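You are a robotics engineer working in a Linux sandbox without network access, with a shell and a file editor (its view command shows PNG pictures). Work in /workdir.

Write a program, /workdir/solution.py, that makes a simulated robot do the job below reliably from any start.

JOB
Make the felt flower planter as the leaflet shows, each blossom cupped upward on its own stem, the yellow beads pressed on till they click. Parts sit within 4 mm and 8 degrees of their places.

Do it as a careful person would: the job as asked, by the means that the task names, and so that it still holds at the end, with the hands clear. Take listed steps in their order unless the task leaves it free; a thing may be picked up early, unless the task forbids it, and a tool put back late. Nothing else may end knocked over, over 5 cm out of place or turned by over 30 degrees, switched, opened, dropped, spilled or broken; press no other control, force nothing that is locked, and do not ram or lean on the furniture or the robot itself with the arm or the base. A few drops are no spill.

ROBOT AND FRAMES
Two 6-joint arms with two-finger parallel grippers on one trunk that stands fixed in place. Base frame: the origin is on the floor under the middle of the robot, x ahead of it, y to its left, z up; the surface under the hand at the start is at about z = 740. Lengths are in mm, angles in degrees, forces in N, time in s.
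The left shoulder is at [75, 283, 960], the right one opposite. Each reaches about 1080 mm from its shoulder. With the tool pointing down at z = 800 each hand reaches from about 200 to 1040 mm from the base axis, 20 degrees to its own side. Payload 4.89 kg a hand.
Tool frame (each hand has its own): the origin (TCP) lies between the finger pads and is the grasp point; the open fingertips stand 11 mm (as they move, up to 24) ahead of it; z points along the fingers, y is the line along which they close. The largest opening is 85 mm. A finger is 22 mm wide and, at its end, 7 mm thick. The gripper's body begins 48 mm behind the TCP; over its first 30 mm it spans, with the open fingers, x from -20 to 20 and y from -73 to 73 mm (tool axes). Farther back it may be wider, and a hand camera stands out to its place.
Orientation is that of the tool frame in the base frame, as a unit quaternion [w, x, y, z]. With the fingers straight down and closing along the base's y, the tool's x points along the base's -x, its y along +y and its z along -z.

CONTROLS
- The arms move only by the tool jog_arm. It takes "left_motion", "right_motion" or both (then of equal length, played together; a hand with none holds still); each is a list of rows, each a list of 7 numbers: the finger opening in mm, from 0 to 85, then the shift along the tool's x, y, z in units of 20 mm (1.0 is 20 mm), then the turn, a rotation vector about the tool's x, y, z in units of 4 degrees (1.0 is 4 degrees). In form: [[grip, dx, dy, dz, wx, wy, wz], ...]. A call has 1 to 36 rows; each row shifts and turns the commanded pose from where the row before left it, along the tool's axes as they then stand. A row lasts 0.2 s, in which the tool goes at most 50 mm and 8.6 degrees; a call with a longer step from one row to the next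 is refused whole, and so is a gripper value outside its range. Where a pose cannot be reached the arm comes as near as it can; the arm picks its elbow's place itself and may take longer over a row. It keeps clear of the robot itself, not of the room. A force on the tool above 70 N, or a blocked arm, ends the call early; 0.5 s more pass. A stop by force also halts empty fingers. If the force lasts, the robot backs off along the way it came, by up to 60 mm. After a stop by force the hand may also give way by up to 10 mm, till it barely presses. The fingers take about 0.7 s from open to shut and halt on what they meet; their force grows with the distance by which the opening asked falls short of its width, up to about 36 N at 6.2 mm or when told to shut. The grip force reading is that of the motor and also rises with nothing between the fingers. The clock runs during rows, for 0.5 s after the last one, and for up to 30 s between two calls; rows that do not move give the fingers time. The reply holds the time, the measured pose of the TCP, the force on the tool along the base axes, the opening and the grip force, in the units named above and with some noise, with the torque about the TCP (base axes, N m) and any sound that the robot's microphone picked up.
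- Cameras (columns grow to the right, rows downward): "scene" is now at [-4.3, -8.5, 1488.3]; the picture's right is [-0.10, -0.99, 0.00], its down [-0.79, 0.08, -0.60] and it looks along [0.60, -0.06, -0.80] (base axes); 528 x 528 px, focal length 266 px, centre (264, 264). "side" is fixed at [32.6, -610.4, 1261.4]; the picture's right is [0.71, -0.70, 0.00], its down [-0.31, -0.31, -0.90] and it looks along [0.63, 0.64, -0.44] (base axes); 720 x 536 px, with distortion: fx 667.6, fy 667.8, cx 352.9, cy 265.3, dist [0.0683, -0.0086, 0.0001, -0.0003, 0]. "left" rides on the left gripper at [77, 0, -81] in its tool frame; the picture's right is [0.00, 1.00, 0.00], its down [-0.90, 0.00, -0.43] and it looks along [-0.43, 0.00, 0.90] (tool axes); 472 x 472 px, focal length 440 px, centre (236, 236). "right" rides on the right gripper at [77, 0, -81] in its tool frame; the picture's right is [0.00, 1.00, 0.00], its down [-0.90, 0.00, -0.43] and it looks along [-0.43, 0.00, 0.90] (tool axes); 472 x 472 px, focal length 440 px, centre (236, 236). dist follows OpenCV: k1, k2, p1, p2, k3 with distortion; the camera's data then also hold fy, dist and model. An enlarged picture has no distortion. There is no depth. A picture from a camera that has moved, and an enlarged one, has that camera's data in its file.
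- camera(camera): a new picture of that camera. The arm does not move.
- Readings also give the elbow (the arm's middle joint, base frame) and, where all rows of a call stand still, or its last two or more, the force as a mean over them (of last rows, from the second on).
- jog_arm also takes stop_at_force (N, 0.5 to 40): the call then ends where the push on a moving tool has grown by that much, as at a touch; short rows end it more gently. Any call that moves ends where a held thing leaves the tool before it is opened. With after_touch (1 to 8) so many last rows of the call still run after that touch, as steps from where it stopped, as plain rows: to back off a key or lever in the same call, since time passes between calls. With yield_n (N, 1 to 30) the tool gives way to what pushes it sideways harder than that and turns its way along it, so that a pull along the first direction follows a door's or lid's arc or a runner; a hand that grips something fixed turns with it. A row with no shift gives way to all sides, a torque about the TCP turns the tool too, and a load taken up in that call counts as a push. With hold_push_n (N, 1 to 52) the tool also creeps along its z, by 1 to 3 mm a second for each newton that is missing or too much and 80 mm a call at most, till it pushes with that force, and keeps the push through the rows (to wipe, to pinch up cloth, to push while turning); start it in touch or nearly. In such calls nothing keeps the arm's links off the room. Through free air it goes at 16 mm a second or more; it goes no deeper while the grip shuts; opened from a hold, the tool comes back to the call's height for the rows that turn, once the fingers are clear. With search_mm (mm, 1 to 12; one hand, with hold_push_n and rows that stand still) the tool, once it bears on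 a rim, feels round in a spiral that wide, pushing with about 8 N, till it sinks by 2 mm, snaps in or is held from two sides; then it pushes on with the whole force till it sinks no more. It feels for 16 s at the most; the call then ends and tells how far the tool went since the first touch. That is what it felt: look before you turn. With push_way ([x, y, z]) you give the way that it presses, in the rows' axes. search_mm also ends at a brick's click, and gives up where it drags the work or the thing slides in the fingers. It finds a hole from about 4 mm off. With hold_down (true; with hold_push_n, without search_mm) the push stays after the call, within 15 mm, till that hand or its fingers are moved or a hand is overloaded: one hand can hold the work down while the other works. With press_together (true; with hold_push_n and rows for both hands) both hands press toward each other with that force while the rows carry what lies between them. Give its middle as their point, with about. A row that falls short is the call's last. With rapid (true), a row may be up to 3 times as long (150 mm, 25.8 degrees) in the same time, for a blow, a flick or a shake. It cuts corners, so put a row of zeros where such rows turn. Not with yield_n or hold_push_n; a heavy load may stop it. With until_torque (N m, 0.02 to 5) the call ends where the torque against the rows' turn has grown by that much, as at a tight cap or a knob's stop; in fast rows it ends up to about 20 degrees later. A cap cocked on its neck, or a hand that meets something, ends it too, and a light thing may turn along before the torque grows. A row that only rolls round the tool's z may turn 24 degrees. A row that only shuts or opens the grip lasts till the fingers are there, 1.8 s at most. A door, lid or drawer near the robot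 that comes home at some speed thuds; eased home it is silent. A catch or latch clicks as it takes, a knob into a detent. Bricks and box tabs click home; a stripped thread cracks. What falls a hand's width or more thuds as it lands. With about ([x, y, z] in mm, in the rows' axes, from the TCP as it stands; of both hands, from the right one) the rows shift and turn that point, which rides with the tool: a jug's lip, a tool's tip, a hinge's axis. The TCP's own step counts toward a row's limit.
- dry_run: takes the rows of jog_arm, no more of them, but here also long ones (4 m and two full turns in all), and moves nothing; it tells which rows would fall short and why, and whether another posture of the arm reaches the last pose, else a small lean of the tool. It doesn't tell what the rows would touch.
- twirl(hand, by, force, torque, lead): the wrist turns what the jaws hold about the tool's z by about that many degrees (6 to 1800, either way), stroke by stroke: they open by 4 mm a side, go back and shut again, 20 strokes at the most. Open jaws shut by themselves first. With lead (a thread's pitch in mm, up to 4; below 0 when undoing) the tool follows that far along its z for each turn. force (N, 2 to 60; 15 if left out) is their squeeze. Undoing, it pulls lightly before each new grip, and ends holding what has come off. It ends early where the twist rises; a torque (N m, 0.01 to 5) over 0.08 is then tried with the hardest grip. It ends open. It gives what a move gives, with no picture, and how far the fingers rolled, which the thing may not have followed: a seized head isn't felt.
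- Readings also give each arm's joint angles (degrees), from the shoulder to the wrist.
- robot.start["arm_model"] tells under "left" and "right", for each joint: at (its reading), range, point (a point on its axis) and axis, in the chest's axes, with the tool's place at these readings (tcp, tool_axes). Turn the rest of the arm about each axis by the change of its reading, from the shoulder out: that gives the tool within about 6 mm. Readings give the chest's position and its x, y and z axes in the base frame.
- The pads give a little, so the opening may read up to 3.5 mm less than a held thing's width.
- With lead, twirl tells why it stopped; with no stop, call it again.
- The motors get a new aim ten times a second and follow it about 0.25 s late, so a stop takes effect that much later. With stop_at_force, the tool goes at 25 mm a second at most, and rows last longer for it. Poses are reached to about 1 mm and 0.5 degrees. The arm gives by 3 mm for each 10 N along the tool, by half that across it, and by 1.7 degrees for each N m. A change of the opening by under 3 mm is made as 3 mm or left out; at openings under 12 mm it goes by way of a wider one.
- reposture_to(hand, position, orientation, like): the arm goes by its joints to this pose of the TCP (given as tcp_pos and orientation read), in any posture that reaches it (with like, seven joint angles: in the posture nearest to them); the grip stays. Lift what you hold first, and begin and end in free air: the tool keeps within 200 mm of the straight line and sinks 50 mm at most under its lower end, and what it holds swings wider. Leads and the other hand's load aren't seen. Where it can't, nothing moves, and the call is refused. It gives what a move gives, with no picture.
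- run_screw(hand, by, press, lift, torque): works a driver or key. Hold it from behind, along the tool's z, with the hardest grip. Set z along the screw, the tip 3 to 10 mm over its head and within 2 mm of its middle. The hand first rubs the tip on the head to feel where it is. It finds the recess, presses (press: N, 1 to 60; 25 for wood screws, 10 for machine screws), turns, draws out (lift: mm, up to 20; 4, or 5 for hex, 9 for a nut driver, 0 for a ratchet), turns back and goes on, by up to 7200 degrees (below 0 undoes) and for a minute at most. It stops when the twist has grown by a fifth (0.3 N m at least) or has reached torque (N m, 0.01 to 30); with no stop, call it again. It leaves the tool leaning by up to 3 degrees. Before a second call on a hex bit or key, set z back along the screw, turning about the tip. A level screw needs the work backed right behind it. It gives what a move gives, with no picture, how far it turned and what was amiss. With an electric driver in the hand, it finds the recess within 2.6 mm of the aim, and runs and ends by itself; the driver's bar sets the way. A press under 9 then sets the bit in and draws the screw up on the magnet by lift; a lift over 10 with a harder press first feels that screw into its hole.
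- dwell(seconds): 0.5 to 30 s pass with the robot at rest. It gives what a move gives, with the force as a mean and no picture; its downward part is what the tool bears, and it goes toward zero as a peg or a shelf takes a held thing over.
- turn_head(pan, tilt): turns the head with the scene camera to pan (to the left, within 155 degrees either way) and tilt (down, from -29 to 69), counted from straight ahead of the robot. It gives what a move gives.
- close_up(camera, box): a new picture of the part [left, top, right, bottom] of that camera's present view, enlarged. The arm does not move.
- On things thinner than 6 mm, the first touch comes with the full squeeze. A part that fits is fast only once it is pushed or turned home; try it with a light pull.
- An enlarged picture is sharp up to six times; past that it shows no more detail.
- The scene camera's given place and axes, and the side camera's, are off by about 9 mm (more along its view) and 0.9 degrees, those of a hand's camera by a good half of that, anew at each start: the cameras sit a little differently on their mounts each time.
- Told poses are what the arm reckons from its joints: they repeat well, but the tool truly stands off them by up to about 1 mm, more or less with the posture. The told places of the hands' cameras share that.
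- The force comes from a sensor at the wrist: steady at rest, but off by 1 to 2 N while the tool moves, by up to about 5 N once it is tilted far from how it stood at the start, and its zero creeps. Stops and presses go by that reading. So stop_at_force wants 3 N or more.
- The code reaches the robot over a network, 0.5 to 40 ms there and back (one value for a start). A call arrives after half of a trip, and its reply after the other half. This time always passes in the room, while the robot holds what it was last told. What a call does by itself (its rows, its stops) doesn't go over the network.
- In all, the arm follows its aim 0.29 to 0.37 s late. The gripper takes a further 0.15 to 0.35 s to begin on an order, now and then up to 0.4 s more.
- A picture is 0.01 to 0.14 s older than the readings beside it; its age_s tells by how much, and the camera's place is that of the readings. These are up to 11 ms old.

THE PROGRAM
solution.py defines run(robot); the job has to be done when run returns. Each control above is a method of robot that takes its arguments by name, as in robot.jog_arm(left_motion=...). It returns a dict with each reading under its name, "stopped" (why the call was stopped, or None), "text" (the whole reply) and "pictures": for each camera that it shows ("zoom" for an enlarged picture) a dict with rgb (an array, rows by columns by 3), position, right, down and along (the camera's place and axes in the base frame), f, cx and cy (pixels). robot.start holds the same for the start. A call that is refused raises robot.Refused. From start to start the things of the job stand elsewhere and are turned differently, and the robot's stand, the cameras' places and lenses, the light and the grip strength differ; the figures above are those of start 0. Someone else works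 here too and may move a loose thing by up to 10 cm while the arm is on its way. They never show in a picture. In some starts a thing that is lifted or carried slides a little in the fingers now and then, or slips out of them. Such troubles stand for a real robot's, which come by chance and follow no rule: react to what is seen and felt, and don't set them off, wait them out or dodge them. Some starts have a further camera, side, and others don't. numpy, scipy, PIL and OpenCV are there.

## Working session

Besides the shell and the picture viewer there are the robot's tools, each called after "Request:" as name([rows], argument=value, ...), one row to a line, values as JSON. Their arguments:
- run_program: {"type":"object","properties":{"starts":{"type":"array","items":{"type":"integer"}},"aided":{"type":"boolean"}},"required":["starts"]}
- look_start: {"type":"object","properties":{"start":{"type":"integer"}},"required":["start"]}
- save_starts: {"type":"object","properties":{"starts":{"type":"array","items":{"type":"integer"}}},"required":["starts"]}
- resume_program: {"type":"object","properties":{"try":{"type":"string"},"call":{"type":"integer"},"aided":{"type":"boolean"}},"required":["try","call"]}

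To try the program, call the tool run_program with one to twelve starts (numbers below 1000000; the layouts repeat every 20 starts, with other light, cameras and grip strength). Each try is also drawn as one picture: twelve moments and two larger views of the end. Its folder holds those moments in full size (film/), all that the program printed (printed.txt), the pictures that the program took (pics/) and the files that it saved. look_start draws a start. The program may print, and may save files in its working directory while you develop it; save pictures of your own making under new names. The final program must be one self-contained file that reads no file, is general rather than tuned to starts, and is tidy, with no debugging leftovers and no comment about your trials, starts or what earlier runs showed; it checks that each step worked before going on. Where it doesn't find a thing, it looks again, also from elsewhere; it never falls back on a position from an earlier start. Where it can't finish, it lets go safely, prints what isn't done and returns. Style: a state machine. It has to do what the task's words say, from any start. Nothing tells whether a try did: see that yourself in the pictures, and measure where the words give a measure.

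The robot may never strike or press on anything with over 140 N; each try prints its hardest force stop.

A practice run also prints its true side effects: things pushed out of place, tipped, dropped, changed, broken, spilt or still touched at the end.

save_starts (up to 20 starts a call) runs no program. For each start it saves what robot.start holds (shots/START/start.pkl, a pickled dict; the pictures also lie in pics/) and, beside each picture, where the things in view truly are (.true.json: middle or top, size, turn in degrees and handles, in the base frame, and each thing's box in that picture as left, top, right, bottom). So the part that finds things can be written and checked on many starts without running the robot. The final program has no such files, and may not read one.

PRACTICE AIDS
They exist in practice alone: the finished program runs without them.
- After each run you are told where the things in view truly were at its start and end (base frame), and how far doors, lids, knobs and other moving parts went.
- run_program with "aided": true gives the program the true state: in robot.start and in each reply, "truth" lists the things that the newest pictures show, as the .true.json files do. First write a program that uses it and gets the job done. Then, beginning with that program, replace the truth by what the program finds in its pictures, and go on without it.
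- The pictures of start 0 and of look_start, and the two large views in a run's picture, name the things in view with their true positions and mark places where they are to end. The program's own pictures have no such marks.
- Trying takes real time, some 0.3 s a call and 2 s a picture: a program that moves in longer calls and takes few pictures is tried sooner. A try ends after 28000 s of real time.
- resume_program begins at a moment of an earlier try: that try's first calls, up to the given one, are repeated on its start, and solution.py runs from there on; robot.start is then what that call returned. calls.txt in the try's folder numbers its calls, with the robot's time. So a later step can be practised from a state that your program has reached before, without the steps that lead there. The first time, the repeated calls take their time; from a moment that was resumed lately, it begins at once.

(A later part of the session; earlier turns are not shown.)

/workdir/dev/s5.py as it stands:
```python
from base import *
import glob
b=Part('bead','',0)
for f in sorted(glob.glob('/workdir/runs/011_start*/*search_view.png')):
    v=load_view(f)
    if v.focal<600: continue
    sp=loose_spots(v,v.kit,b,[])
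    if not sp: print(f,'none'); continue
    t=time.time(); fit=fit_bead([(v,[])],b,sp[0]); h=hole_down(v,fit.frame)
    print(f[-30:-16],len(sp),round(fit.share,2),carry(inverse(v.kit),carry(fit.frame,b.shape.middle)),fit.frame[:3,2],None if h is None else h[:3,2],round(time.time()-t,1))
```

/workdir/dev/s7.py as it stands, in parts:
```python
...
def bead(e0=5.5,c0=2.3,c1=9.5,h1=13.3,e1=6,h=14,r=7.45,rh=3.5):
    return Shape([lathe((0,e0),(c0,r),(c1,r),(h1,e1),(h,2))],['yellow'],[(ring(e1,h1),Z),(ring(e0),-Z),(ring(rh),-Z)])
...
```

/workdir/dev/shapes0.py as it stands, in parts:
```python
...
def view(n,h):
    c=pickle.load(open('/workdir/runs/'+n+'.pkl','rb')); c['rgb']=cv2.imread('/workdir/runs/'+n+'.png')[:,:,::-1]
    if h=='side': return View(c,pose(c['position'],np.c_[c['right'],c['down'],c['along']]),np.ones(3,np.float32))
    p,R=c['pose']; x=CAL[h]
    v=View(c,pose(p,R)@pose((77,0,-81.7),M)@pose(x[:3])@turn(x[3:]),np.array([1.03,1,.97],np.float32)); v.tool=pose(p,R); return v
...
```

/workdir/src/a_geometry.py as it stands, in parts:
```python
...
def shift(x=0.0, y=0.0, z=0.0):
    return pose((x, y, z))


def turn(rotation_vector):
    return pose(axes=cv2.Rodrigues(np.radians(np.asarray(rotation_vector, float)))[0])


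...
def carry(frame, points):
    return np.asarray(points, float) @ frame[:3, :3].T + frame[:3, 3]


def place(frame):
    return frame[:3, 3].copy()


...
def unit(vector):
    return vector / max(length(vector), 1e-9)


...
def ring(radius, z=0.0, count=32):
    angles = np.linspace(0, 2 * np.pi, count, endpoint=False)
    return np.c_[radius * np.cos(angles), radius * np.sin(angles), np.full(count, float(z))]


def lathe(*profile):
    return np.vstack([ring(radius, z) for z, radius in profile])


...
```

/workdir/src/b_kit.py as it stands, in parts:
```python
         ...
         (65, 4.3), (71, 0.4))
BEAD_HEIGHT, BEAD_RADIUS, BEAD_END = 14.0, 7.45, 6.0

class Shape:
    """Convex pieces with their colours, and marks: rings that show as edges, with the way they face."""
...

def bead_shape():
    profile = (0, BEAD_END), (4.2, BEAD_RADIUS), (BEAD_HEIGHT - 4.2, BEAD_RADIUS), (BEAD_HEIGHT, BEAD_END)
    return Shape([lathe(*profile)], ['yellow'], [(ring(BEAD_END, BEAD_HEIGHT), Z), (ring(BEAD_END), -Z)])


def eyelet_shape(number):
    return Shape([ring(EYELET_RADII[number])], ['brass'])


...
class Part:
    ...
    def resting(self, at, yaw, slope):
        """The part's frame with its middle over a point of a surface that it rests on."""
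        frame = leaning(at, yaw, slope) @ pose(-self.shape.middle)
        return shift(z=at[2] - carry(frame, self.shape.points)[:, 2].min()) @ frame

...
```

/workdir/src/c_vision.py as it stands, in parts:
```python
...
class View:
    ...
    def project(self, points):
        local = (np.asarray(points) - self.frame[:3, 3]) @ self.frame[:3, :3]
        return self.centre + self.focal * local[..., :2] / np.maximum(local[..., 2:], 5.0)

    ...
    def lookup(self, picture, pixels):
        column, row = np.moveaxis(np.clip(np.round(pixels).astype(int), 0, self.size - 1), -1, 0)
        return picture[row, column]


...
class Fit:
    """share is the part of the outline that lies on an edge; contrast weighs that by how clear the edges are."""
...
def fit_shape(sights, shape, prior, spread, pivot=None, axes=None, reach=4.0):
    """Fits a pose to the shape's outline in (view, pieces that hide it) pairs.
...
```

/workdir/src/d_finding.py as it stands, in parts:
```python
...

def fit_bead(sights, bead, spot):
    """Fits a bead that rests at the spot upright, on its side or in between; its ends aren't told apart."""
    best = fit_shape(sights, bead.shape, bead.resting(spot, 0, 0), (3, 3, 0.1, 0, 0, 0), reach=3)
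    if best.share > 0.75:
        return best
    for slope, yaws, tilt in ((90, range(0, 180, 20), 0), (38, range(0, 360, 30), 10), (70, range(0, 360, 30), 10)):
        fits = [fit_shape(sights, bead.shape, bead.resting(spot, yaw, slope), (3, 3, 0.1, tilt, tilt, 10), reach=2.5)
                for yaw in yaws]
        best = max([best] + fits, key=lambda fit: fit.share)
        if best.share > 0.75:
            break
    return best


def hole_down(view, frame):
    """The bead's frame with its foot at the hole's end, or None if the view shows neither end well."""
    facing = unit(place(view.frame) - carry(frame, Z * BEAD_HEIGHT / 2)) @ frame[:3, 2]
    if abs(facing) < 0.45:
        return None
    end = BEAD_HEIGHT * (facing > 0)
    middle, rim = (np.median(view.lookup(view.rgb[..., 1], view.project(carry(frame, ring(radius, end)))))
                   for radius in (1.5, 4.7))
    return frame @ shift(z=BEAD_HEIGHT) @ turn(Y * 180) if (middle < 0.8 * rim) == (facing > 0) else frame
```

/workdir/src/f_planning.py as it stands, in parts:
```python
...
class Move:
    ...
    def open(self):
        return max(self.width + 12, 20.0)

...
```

View /workdir/dev/m.png

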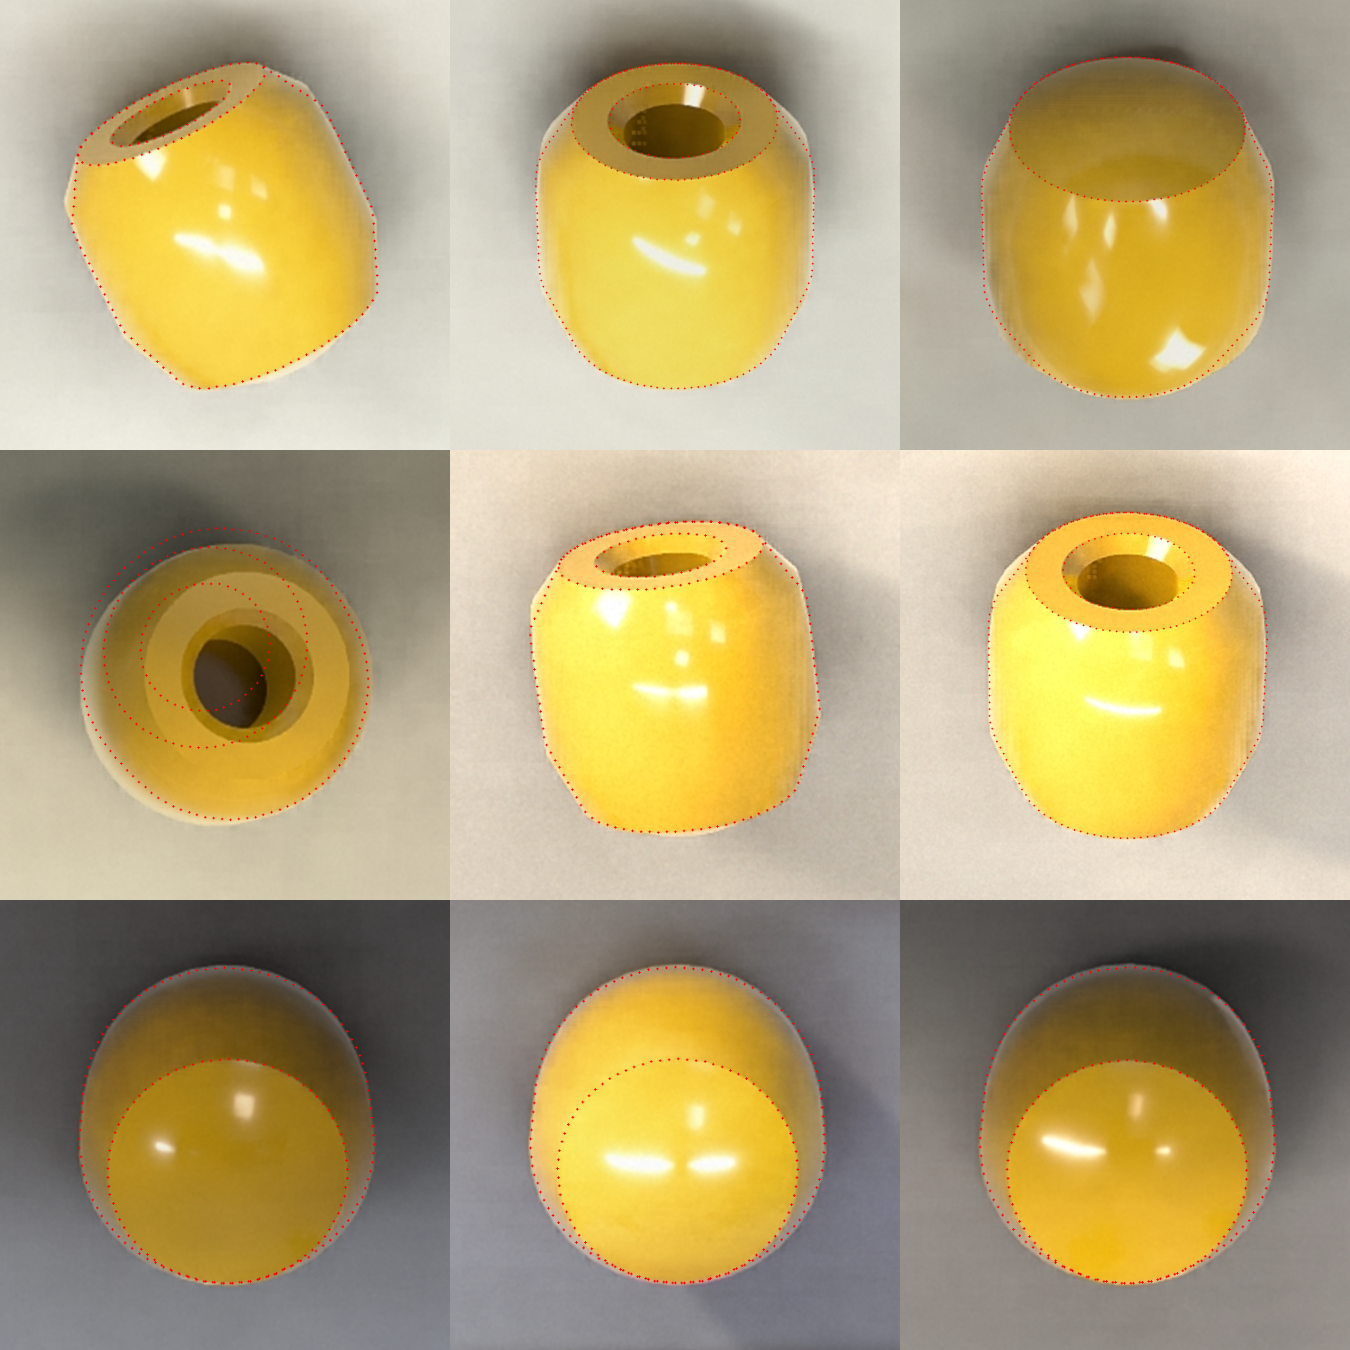

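```bash
cd /workdir; python3 - <<'E'
p='src/b_kit.py'; s=open(p).read()
a=s.index("def bead_shape"); b=s.index("def eyelet_shape")
s=s[:a]+'''def bead_shape():
    """Its foot is the flat end with the chamfered hole; the other end is domed."""
    body = lathe((0, 5.5), (2.7, BEAD_RADIUS), (9.5, BEAD_RADIUS), (13.5, 6), (BEAD_HEIGHT, 2))
    return Shape([body], ['yellow'], [(ring(6, 13.5), Z), (ring(5.5), -Z), (ring(3.5), -Z)])


'''+s[b:]
s=s.replace("BEAD_HEIGHT, BEAD_RADIUS, BEAD_END = 14.0, 7.45, 6.0","BEAD_HEIGHT, BEAD_RADIUS = 14.5, 7.5")
open(p,'w').write(s)
p='src/d_finding.py'; s=open(p).read()
a=s.index("def fit_bead")
s=s[:a]+'''def fit_bead(sights, bead, spot):
    """Fits a bead that rests at the spot upright, on its side or on its dome."""
    best = Fit(None)
    for slope, step, tilt in ((0, 360, 0), (90, 20, 0), (145, 30, 8), (172, 120, 8), (118, 30, 8), (55, 30, 12)):
        fits = [fit_shape(sights, bead.shape, bead.resting(spot, yaw, slope), (3, 3, 0.1, tilt, tilt, 10), reach=2.5)
                for yaw in range(0, 360, step)]
        best = max([best] + fits, key=lambda fit: fit.contrast)
        if best.contrast > 0.75:
            break
    return best


def hole_down(view, frame):
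    """The bead's frame with its foot at the end with the dark hole, or None if neither end shows well."""
    facing = unit(place(view.frame) - carry(frame, Z * BEAD_HEIGHT / 2)) @ frame[:3, 2]
    if abs(facing) < 0.45:
        return None
    end = BEAD_HEIGHT * (facing > 0)
    middle, rim = (np.median(view.lookup(view.rgb[..., 1], view.project(carry(frame, ring(radius, end)))))
                   for radius in (1.5, 4.5))
    return frame @ shift(z=BEAD_HEIGHT) @ turn(Y * 180) if (middle < 0.8 * rim) == (facing > 0) else frame


'''
open(p,'w').write(s)
p='dev/s5.py'; s=open(p).read()
s=s.replace("round(fit.share,2),","round(fit.share,2),round(fit.contrast,2),'up',round(fit_shape([(v,[])],b.shape,b.resting(sp[0],0,0),(3,3,.1,0,0,0),reach=2.5).contrast,2),")
open(p,'w').write(s)
E
cd dev; python3 s5.py
```

```text
011_start1/007 1 0.93 0.91 up 0.91 [  70.93 -129.94  -26.75] [0. 0. 1.] [0. 0. 1.] 0.2
011_start1/008 1 0.93 0.89 up 0.88 [  79.27 -176.89  -26.75] [0. 0. 1.] [0. 0. 1.] 0.2
011_start1/009 1 0.93 0.87 up 0.87 [  93.97 -258.81  -26.75] [0. 0. 1.] [0. 0. 1.] 0.2
011_start1/014 1 0.9 0.88 up 0.48 [-131.83 -198.9   -35.52] [0.91 0.42 0.  ] None 1.8
011_start1/015 1 0.84 0.79 up 0.53 [-132.12 -199.06  -35.49] [0.91 0.42 0.  ] [0.91 0.42 0.  ] 1.9
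011_start1/016 1 0.79 0.73 up 0.58 [-131.65 -198.52  -35.51] [0.92 0.39 0.  ] [0.92 0.39 0.  ] 5.5
11_start11/007 1 0.87 0.87 up 0.86 [-101.07 -180.54  -35.73] [0. 0. 1.] [0. 0. 1.] 0.2
11_start11/008 1 0.8 0.73 up 0.52 [  88.   -364.97  -35.54] [ 0.39 -0.09 -0.92] [ 0.39 -0.09 -0.92] 5.5
11_start11/009 1 0.93 0.89 up 0.88 [ 162.47 -123.93  -26.75] [0. 0. 1.] [0. 0. 1.] 0.2
11_start11/012 1 0.93 0.92 up 0.92 [ 86.13  42.94 -26.74] [0. 0. 1.] [0. 0. 1.] 0.2
011_start5/007 1 0.83 0.76 up 0.75 [ -64.53 -118.96  -26.75] [0. 0. 1.] [0. 0. 1.] 0.2
011_start5/008 1 0.85 0.72 up 0.71 [ 128.25 -256.27  -26.74] [0. 0. 1.] [0. 0. 1.] 5.4
011_start5/009 1 0.92 0.81 up 0.82 [ 164.27 -210.69  -26.75] [0. 0. 1.] [0. 0. 1.] 0.2
011_start9/007 1 0.93 0.85 up 0.84 [ 165.25 -281.97  -26.75] [0. 0. 1.] [0. 0. 1.] 0.2
011_start9/008 1 0.78 0.77 up 0.77 [ 178.78 -141.51  -35.76] [0. 0. 1.] [0. 0. 1.] 0.2
011_start9/011 1 0.81 0.81 up 0.81 [180.11  17.26 -35.75] [0. 0. 1.] [0. 0. 1.] 0.2
011_start9/016 1 0.95 0.92 up 0.5 [-128.22 -150.51  -35.51] [0.99 0.11 0.  ] None 1.7
011_start9/017 1 0.92 0.86 up 0.64 [-128.13 -150.83  -35.51] [0.99 0.11 0.  ] [0.99 0.11 0.  ] 1.8
011_start9/018 1 0.85 0.77 up 0.53 [-127.57 -157.67  -35.49] [0.99 0.12 0.  ] [0.99 0.12 0.  ] 1.8
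```

```bash
cd /workdir && wc -l src/* dev/*.py dev/build.sh && cat dev/build.sh && cat src/a_geometry* src/b_kit*
```

```text
   106 src/a_geometry.py
   178 src/b_kit.py
   260 src/c_vision.py
   167 src/d_finding.py
   197 src/e_arm.py
   220 src/f_planning.py
   418 src/g_job.py
    27 dev/base.py
    62 dev/cal0.py
    62 dev/cal1.py
    82 dev/dbg.py
    56 dev/lib0.py
    26 dev/lib1.py
    15 dev/mont.py
    22 dev/s2.py
    20 dev/s3.py
     9 dev/s4.py
    10 dev/s5.py
    15 dev/s6.py
    32 dev/s7.py
    61 dev/shapes0.py
    27 dev/shapes1.py
     1 dev/t1.py
    20 dev/t2.py
     3 dev/build.sh
  2096 total
#!/bin/bash
# build.sh [tail.py ...] : joins the sources into solution.py, with optional development tails
cd /workdir; cat src/*.py "$@" > solution.py; python3 -m py_compile solution.py && wc -l solution.py
"""Builds the felt flower planter: leaves, stems, large and small blossoms, then the beads.

Lengths are in mm and angles in degrees. A pose is a 4 x 4 matrix. Every part has its own frame,
with z along its axis and the origin at its foot.
"""
import itertools
from dataclasses import dataclass
from enum import Enum, auto
from functools import lru_cache

import cv2
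import numpy as np
from scipy.optimize import least_squares, linear_sum_assignment
from scipy.spatial import cKDTree
from scipy.spatial.transform import Rotation

# ---------------------------------------------------------------------------------------------
# Poses
# ---------------------------------------------------------------------------------------------

X, Y, Z = np.eye(3)


def pose(at=(0, 0, 0), axes=np.eye(3)):
    frame = np.eye(4)
    frame[:3, :3], frame[:3, 3] = axes, at
    return frame


def shift(x=0.0, y=0.0, z=0.0):
    return pose((x, y, z))


def turn(rotation_vector):
    return pose(axes=cv2.Rodrigues(np.radians(np.asarray(rotation_vector, float)))[0])


def rotation_vector(frame):
    return Rotation.from_matrix(frame[:3, :3]).as_rotvec(degrees=True)


def inverse(frame):
    return pose(-frame[:3, :3].T @ frame[:3, 3], frame[:3, :3].T)


def carry(frame, points):
    return np.asarray(points, float) @ frame[:3, :3].T + frame[:3, 3]


def place(frame):
    return frame[:3, 3].copy()


def length(vector):
    return float(np.linalg.norm(vector))


def unit(vector):
    return vector / max(length(vector), 1e-9)


def angle_between(a, b):
    return float(np.degrees(np.arctan2(length(np.cross(a, b)), a @ b)))


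def swing(a, b):
    """The shortest turn that takes direction a to direction b."""
    axis = np.cross(a, b)
    return turn(unit(axis if length(axis) > 1e-9 else X) * angle_between(a, b))


def lean(frame):
    return angle_between(frame[:3, 2], Z)


def heading(frame):
    """The turn about z that is left once the frame is stood upright."""
    return bearing((swing(frame[:3, 2], Z) @ frame)[:3, 0])


def wrap(angle, period=360.0):
    return (angle + period / 2) % period - period / 2


def leaning(at, yaw, slope):
    """A frame whose z leans by slope toward its own -x, as seen from above."""
    return pose(at) @ turn(Z * yaw) @ turn(Y * -slope)


def bearing(vector):
    return float(np.degrees(np.arctan2(vector[1], vector[0])))


def ring(radius, z=0.0, count=32):
    angles = np.linspace(0, 2 * np.pi, count, endpoint=False)
    return np.c_[radius * np.cos(angles), radius * np.sin(angles), np.full(count, float(z))]


def lathe(*profile):
    return np.vstack([ring(radius, z) for z, radius in profile])


def corners(low, high):
    return np.array(list(itertools.product(*zip(low, high))), float)


# ---------------------------------------------------------------------------------------------
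# The kit. Its frame lies in the middle of the planter's top, with x away from the bow.
# ---------------------------------------------------------------------------------------------

# The leaflet's flowers from left to right: stem, large blossom, small blossom.
FLOWERS = (('short', 'purple', 'white'), ('long', 'pink', 'purple'),
           ('short', 'blue', 'pink'), ('long', 'white', 'blue'))
BLOSSOM_COLOURS = ('pink', 'purple', 'blue', 'white')

COLUMNS = (105.0, 35.0, -35.0, -105.0)
LEAF_ROW, STEM_ROW = -22.0, 18.0
HOLES = np.array([(x, y, 0.0) for x in (LEAF_ROW, STEM_ROW) for y in COLUMNS])
EYELET_RADII = (5.0,) * 4 + (6.0,) * 4
TABLE_TOP, BOARD_TOP, RACK_TOP, STAND_TOP = -43.0, -34.0, -18.0, -24.8

# Boxes (low corner, high corner), the highest first: planter, two racks, board, table.
FIXTURES = np.array([((-42.5, -140, -60), (42.5, 140, 0)),
                     ((120, -110, -60), (150, 110, RACK_TOP)),
                     ((120, 149, -60), (150, 327, RACK_TOP)),
                     ((-90, -340, -60), (170, 340, BOARD_TOP)),
                     ((-900, -1500, -200), (900, 1500, TABLE_TOP))], float)
# The leaflet leans back behind the board; its foot is given from the nearest to the farthest it may stand.
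LEAFLET_FEET, LEAFLET_SLOPE, LEAFLET_HEIGHT = (188.0, 197.0, 208.0, 225.0), 20.0, 280.0

# Where the board holds the parts' feet.
HOLDERS = {'leaf': [(135, y, -32.0) for y in (90, 30, -30, -90)],
           'stem': [(135, y, BOARD_TOP) for y in (310, 262, 214, 166)],
           'large': [(x, y, STAND_TOP) for x in (53, -35) for y in (293, 205)],
           'small': [(x, y, STAND_TOP) for x in (35, -40) for y in (-200, -278)]}
BEAD_PEGS = [(114, y, BOARD_TOP) for y in (-165, -213, -261, -309)]

LEAF_DEPTH, STEM_DEPTH, PIN, FELT = 14.0, 20.0, 16.0, 3.0
STEM_LENGTHS = {'short': 105.0, 'long': 140.0}
# The radius at which the petals' middles lie, a petal's radius, and the cup's curvature and rise.
PETALS = {'large': (18.4, 10.65, 0.0075, 0.8), 'small': (12.3, 7.15, 0.0238, -0.3)}
BLADE = ((26, 3.8), (30, 7.3), (35, 10.3), (40, 11.9), (45, 12.4), (50, 11.6), (55, 10.0), (60, 7.4),
         (65, 4.3), (71, 0.4))
BEAD_HEIGHT, BEAD_RADIUS = 14.5, 7.5


class Shape:
    """Convex pieces with their colours, and marks: rings that show as edges, with the way they face."""

    def __init__(self, pieces, colours, marks=()):
        self.pieces, self.colours, self.marks = pieces, colours, list(marks)
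        heights = np.vstack(pieces)[:, 2]
        self.middle = Z * (heights.min() + heights.max()) / 2
        self.top = heights.max()
        self.points = np.vstack([piece[::2] for piece in pieces] + [np.outer(np.arange(0, self.top, 5), Z)])


def leaf_shape(sunk=False):
    blade = np.array([(x, side * half, z) for x in (-2, 2) for side in (-1, 1) for z, half in BLADE], float)
    collar = lathe((LEAF_DEPTH, 6), (25.2, 6), (26, 5.2))
    peg = lathe((0, 2), (1.5, 3), (LEAF_DEPTH, 3))
    return Shape([blade, collar] if sunk else [blade, collar, peg], ['green', 'wood', 'wood'])


def stem_shape(size, seen_from=0.0):
    top = STEM_LENGTHS[size]
    seat = top - PIN
    pin = lathe((max(seat, seen_from), 2.5), (top - 2.5, 2.5), (top, 1.5))
    if seen_from > seat:
        return Shape([pin], ['green'])
    foot = ((seen_from, 4),) if seen_from else ((0, 3), (1.5, 4))
    return Shape([lathe(*foot, (seat - 20, 4)), lathe((seat - 20, 4), (seat - 12, 8), (seat, 8)), pin], ['green'] * 3)


def blossom_shape(kind, colour):
    middle, radius, curve, rise = PETALS[kind]
    pieces = [lathe((1, 0.7 * middle), (FELT, 0.7 * middle))]
    for k in range(5):
        rim = carry(turn(Z * (72 * k - 90)), ring(radius) + X * middle)
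        rim[:, 2] = rise + curve * (rim ** 2).sum(1)
        pieces.append(np.vstack([rim, rim + Z * FELT]))
    return Shape(pieces, [colour] * 6, [(ring(3.0, FELT + 0.3), Z), (ring(3.0), -Z)])


def bead_shape():
    """Its foot is the flat end with the chamfered hole; the other end is domed."""
    body = lathe((0, 5.5), (2.7, BEAD_RADIUS), (9.5, BEAD_RADIUS), (13.5, 6), (BEAD_HEIGHT, 2))
    return Shape([body], ['yellow'], [(ring(6, 13.5), Z), (ring(5.5), -Z), (ring(3.5), -Z)])


def eyelet_shape(number):
    return Shape([ring(EYELET_RADII[number])], ['brass'])


@dataclass(eq=False)
class Part:
    """kind is leaf, stem, large, small or bead; sort is a stem's size or a blossom's colour."""

    kind: str
    sort: str
    column: int
    frame: np.ndarray = None
    rests: str = 'loose'        # in its 'holder', 'loose', in the 'hand', or 'fitted' to the planter
    last_seen: np.ndarray = None
    done: bool = False

    def __post_init__(self):
        self.shape = self.seen_shape(free=True)

    def __str__(self):
        noun = 'blossom' if self.blossom else ''
        words = (self.kind, self.sort, noun) if self.blossom else (self.sort, self.kind)
        return ' '.join(filter(None, words)) + f' of flower {self.column + 1}'

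    @property
    def blossom(self):
        return self.kind in PETALS

    @property
    def colour(self):
        return self.sort if self.blossom else 'yellow' if self.kind == 'bead' else 'green'

    @property
    def period(self):
        """The turn about its axis after which the part looks the same; 0 for a round one."""
        return 72.0 if self.blossom else 180.0 if self.kind == 'leaf' else 0.0

    def seen_shape(self, free=False):
        """The shape without what is sunk in a hole."""
        sunk = not free and self.rests in ('holder', 'fitted')
        if self.kind == 'leaf':
            return leaf_shape(sunk)
        if self.kind == 'stem':
            return stem_shape(self.sort, sunk * (STEM_DEPTH if self.rests == 'fitted' else RACK_TOP - BOARD_TOP))
        return blossom_shape(self.kind, self.sort) if self.blossom else bead_shape()

    def held_shape(self, opening):
        """What shows of the part in the fingers. A leaf hides its blade there and is squashed thinner."""
        if self.kind != 'leaf':
            return self.shape
        squash = np.clip(opening / 3.6, 0.6, 1.0), 1, 1
        return Shape([piece * squash for piece in self.shape.pieces[1:]], self.shape.colours[1:])

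    @property
    def goal(self):
        """Where the part's foot belongs, in the kit's frame."""
        y = COLUMNS[self.column]
        if self.kind == 'leaf':
            return shift(LEAF_ROW, y, -LEAF_DEPTH)
        if self.kind == 'stem':
            return shift(STEM_ROW, y, -STEM_DEPTH)
        return shift(STEM_ROW, y, STEM_LENGTHS[FLOWERS[self.column][0]] - STEM_DEPTH - self.travel)

    @property
    def travel(self):
        """How far the part goes from where it first meets its hole or pin till it is home."""
        return {'leaf': LEAF_DEPTH, 'stem': STEM_DEPTH, 'large': PIN, 'small': PIN - FELT,
                'bead': PIN - 2 * FELT}[self.kind]

    def pieces(self):
        return [carry(self.frame, piece) for piece in self.shape.pieces]

    def middle(self):
        return carry(self.frame, self.shape.middle)

    def resting(self, at, yaw, slope):
        """The part's frame with its middle over a point of a surface that it rests on."""
        frame = leaning(at, yaw, slope) @ pose(-self.shape.middle)
        return shift(z=at[2] - carry(frame, self.shape.points)[:, 2].min()) @ frame

    def lose(self):
        self.last_seen = self.last_seen if self.frame is None else self.middle()
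        self.frame, self.rests = None, 'loose'


def parts_in_order():
    """The parts in the leaflet's order; within a step the low flowers come first."""
    columns = sorted(range(4), key=lambda column: STEM_LENGTHS[FLOWERS[column][0]])
    return ([Part('leaf', '', column) for column in range(4)]
            + [Part(kind, FLOWERS[column][k], column) for k, kind in enumerate(('stem', 'large', 'small'))
               for column in columns]
            + [Part('bead', '', column) for column in columns])
```

```bash
cd /workdir && cat src/c_vision*
```

```text
# ---------------------------------------------------------------------------------------------
# Pictures
# ---------------------------------------------------------------------------------------------

# Colours as (log red/green, log blue/green) once the light's cast is taken out.
HUES = {'pink': (0.62, 0.28), 'purple': (0.72, 0.98), 'blue': (-0.68, 0.40),
        'green': (-0.75, -0.58), 'yellow': (0.22, -1.25), 'wood': (0.27, -0.36)}


def light_cast(rgb):
    """The colour of the brighter neutral surfaces in a picture."""
    pixels = rgb.reshape(-1, 3).astype(float)
    pixels = pixels[pixels.max(1) < 250]
    bright = pixels[pixels.sum(1) >= np.percentile(pixels.sum(1), 60)]
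    cast = np.median(bright / bright[:, 1:2].clip(1), axis=0)
    return cast.astype(np.float32)


def likeness(rgb, colour, cast):
    """How much each pixel looks like the colour, from 0 to 1."""
    logs = np.log(rgb / cast + 6.0)
    u, v = logs[..., 0] - logs[..., 1], logs[..., 2] - logs[..., 1]
    if colour == 'white':
        neutral = np.clip(2.0 - np.hypot(u, 1.3 * (v + 0.02)) / 0.09, 0, 1)
        return neutral * np.clip((rgb[..., 1] - 60) / 30, 0, 1)
    a, b = HUES[colour]
    along = (u * a + v * b) / (a * a + b * b)
    off = np.abs(np.degrees(np.arctan2(u * b - v * a, u * a + v * b)))
    return np.clip((along - 0.25) / 0.3, 0, 1) * np.clip((23 - off) / 8, 0, 1)


def told_frame(picture):
    return pose(picture['position'], np.c_[picture['right'], picture['down'], picture['along']])


class View:
    """A picture and the pose of its camera, whose axes are right, down and along."""

    def __init__(self, picture, frame, cast):
        self.rgb = cv2.GaussianBlur(np.ascontiguousarray(picture['rgb'], np.float32), (0, 0), 0.8)
        self.frame, self.cast = frame, cast
        self.focal = picture['f']
        self.centre = np.array([picture['cx'], picture['cy']]) - 0.5
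        self.size = np.array(self.rgb.shape[1::-1])

    def depth(self, points):
        return (np.asarray(points) - self.frame[:3, 3]) @ self.frame[:3, 2]

    def project(self, points):
        local = (np.asarray(points) - self.frame[:3, 3]) @ self.frame[:3, :3]
        return self.centre + self.focal * local[..., :2] / np.maximum(local[..., 2:], 5.0)

    def on_level(self, pixels, z):
        slopes = (np.asarray(pixels, float) - self.centre) / self.focal
        rays = slopes @ self.frame[:3, :2].T + self.frame[:3, 2]
        return self.frame[:3, 3] + rays * (z - self.frame[2, 3]) / np.minimum(rays[..., 2:], -1e-3)

    def shows(self, pixels, margin=0):
        return np.all((pixels >= margin) & (pixels <= self.size - 1 - margin), axis=-1)

    def box(self, points, margin):
        """A square part of the picture that shows the points with a margin (mm) round them."""
        pixels = self.project(points).clip(0, self.size)
        low, high = pixels.min(0), pixels.max(0)
        half = (high - low).max() / 2 + margin * self.focal / max(self.depth(points).mean(), 50)
        half = int(np.clip(half, self.size.min() / 12 + 1, self.size.min() / 2))
        u, v = np.clip(np.round((low + high) / 2), half, self.size - half).astype(int).tolist()
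        return [u - half, v - half, u + half, v + half]

    @staticmethod
    def sample(pixels, picture):
        return cv2.remap(picture, pixels.astype(np.float32), None, cv2.INTER_LINEAR)

    def mask(self, colour):
        return likeness(self.rgb, colour, self.cast).astype(np.float32)

    def cover(self, pieces):
        """Marks the pixels that these convex pieces cover."""
        covered = np.zeros(self.rgb.shape[:2], np.uint8)
        for piece in pieces:
            hull = cv2.convexHull(self.project(piece).clip(-3e4, 3e4).astype(np.float32))
            cv2.fillConvexPoly(covered, np.round(hull * 16).astype(np.int32), 1, shift=4)
        return covered

    def lookup(self, picture, pixels):
        column, row = np.moveaxis(np.clip(np.round(pixels).astype(int), 0, self.size - 1), -1, 0)
        return picture[row, column]


# ---------------------------------------------------------------------------------------------
# Fitting a shape's outline to a picture
# ---------------------------------------------------------------------------------------------

def hull_points(view, piece, frame, spacing):
    """Evenly spaced points on a convex piece's silhouette, and their outward normals in the picture."""
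    pixels = view.project(carry(frame, piece))
    hull = cv2.convexHull(pixels.astype(np.float32), returnPoints=False)[:, 0]
    ends = np.roll(hull, -1)
    edges = pixels[ends] - pixels[hull]
    lengths = np.linalg.norm(edges, axis=1) + 1e-9
    travelled = np.r_[0, np.cumsum(lengths)]
    stops = np.linspace(0, travelled[-1], int(np.clip(travelled[-1] / spacing, 8, 300)), endpoint=False)
    edge = np.searchsorted(travelled, stops, side='right') - 1
    share = ((stops - travelled[edge]) / lengths[edge])[:, None]
    points = piece[hull[edge]] * (1 - share) + piece[ends[edge]] * share
    return points, edges[edge, ::-1] * (1, -1) / lengths[edge, None]


def outline(view, shape, frame, spacing):
    """Points on a shape's silhouette and marks, with their normals and colours."""
    covered = view.cover([carry(frame, piece) for piece in shape.pieces])
    to_camera = unit(carry(inverse(frame), place(view.frame)))
    marks = [(mark, 'mark') for mark, facing in shape.marks if facing @ to_camera > 0.2]
    found = []
    for piece, colour in [*zip(shape.pieces, shape.colours), *marks]:
        points, normals = hull_points(view, piece, frame, spacing)
        pixels = view.project(carry(frame, points))
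        keep = view.shows(pixels, 3) & ((view.lookup(covered, pixels + 2.0 * normals) == 0) | (colour == 'mark'))
        found.append((points[keep], normals[keep], np.full(keep.sum(), colour, 'U8')))
    return [np.concatenate(column) for column in zip(*found)]


class EdgeLines:
    """Short lines across a shape's outline in one view, scored for where its edge may lie."""

    STEP = 0.5

    def __init__(self, view, shape, frame, reach, hiders):
        self.view = view
        self.scale = view.focal / view.depth(carry(frame, shape.middle))
        points, normals, colours = outline(view, shape, frame, max(2.0, 0.5 * self.scale))
        pixels = view.project(carry(frame, points))
        hidden = cv2.dilate(view.cover(hiders), np.ones((5, 5), np.uint8))
        free = view.lookup(hidden, pixels) == 0
        self.points, self.normals, self.pixels = points[free], normals[free], pixels[free]
        count = int(np.ceil((reach * self.scale + 4) / self.STEP))
        self.offsets = np.arange(-count, count + 1) * self.STEP
        if len(self.points):
            self.score(colours[free], hidden)

    def score(self, colours, hidden):
        pixels = self.pixels[:, None] + self.normals[:, None] * self.offsets[None, :, None]
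        profile = self.view.sample(pixels, self.view.rgb)
        inside = np.zeros(profile.shape[:2])
        for colour in set(colours):
            lines = profile[colours == colour]
            if colour == 'brass':
                blue = lines[..., 2]
                inside[colours == colour] = np.clip((0.9 - blue / blue.max(1, keepdims=True).clip(1)) / 0.25, 0, 1)
            elif colour != 'mark':
                inside[colours == colour] = likeness(lines, colour, self.view.cast)
        near = sum(np.roll(inside, k, 1) - np.roll(inside, -k, 1) for k in (3, 5, 7)) / 3
        floor = np.where(np.isin(colours, ('white', 'mark')), 0.4, 0.08)[:, None]
        slope = np.linalg.norm(np.gradient(np.sqrt(profile + 10), axis=1), axis=2) / self.STEP
        self.scores = np.tanh(slope / 1.2) * np.maximum(near, floor) * (slope > 0.12)
        self.scores *= (self.view.lookup(hidden, pixels) == 0) & self.view.shows(pixels, 1)
        self.scores[:, :7] = self.scores[:, -7:] = 0
        self.slope = slope

    def travel(self, frame):
        """How far the pose moves each line's point along its line, in pixels."""
        return ((self.view.project(carry(frame, self.points)) - self.pixels) * self.normals).sum(1)

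    def support(self, frame, slack):
        """The sum of the best scores within slack (mm) of the pose."""
        span = int(slack * self.scale / self.STEP) + 1
        index = np.round((self.travel(frame) - self.offsets[0]) / self.STEP).astype(int)
        index = (index[:, None] + np.arange(-span, span + 1)).clip(0, len(self.offsets) - 1)
        return np.take_along_axis(self.scores, index, 1).max(1).sum()

    def edges(self, frame, width):
        """The best edge on each line within about width (mm) of the pose, its score and its slope."""
        away = (self.offsets - self.travel(frame)[:, None]) / max(width * self.scale, 1.2)
        before, after = np.roll(self.slope, 1, 1), np.roll(self.slope, -1, 1)
        peaks = self.scores * ((self.slope >= before) & (self.slope > after))
        best = np.argmax(peaks * np.exp(-0.5 * away ** 2), axis=1)
        at = np.arange(len(best)), best
        bend = np.minimum(before[at] - 2 * self.slope[at] + after[at], -1e-6)
        fine = np.clip(0.5 * (before[at] - after[at]) / bend, -0.5, 0.5)
        return self.offsets[best] + fine * self.STEP, peaks[at], self.slope[at]


@dataclass
class Fit:
    """share is the part of the outline that lies on an edge; contrast weighs that by how clear the edges are."""

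    frame: np.ndarray
    share: float = 0.0
    contrast: float = 0.0
    count: int = 0

    @property
    def good(self):
        return self.share > 0.55 and self.count >= 18


def fit_shape(sights, shape, prior, spread, pivot=None, axes=None, reach=4.0):
    """Fits a pose to the shape's outline in (view, pieces that hide it) pairs.

    spread holds how far the pose may be from the prior: three shifts along the axes and three turns
    about them, round the shape's point pivot.
    """
    centre = carry(prior, shape.middle if pivot is None else pivot)
    axes = np.eye(3) if axes is None else axes
    shifts, turns = axes * spread[:3], axes * spread[3:]
    about_centre = pose(-centre) @ prior

    def posed(change):
        return pose(centre + shifts @ change[:3]) @ turn(turns @ change[3:]) @ about_centre

    change = np.zeros(6)
    for stage, width in enumerate((reach / 2, reach / 4, 0.5, 0.25)):
        groups = [EdgeLines(view, shape, posed(change), 2 * width + 0.5, hiders) for view, hiders in sights]
        groups = [group for group in groups if len(group.points)]
        if sum(len(group.points) for group in groups) < 12:
            return Fit(prior)
        if stage == 0:
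            change = best_slide(groups, posed, shifts, reach)
            width = min(width, 1.2)
        for narrowing in (1.0, 0.8, 0.6):
            change = refine(groups, posed, change, width * narrowing)
    hits, contrasts = [], []
    for group in groups:
        found, strength, slope = group.edges(posed(change), 0.3)
        miss = (found - group.travel(posed(change))) / max(0.3 * group.scale, 0.9)
        hits.append(np.exp(-0.5 * miss ** 2) * (strength > 0.04))
        contrasts.append(hits[-1] * np.tanh((slope / 0.45) ** 2))
    hits = np.concatenate(hits)
    return Fit(posed(change), hits.mean(), np.concatenate(contrasts).mean(), len(hits))


def best_slide(groups, posed, shifts, reach):
    """Tries shifts across the first view and keeps the one that meets the most edges."""
    ways = np.linalg.pinv(groups[0].view.frame[:3, :2].T @ shifts)
    steps = np.linspace(-reach, reach, 17)
    slides = [np.r_[ways @ step, 0, 0, 0] for step in itertools.product(steps, steps)]
    total = sum(len(group.points) for group in groups)

    def worth(slide):
        frame = posed(slide)
        return sum(group.support(frame, reach / 16) for group in groups) / total - 0.004 * slide @ slide

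    return max(slides, key=worth)


def refine(groups, posed, change, width):
    """One robust Gauss-Newton step toward the nearest edges."""
    frames = [posed(change)] + [posed(change + 0.01 * step) for step in np.eye(6)]
    normal, pull = np.eye(6), -change
    for group in groups:
        found, strength, _ = group.edges(frames[0], width)
        travels = np.array([group.travel(frame) for frame in frames])
        slopes, miss = (travels[1:] - travels[0]) / 0.01, found - travels[0]
        noise = max(0.2 * group.scale, 0.6)
        weight = np.minimum(strength / 0.4, 1) / (1 + (miss / max(width * group.scale, 0.7)) ** 2) ** 2 / noise ** 2
        normal = normal + (slopes * weight) @ slopes.T
        pull = pull + (slopes * weight) @ miss
    return change + np.linalg.solve(normal, pull)
```

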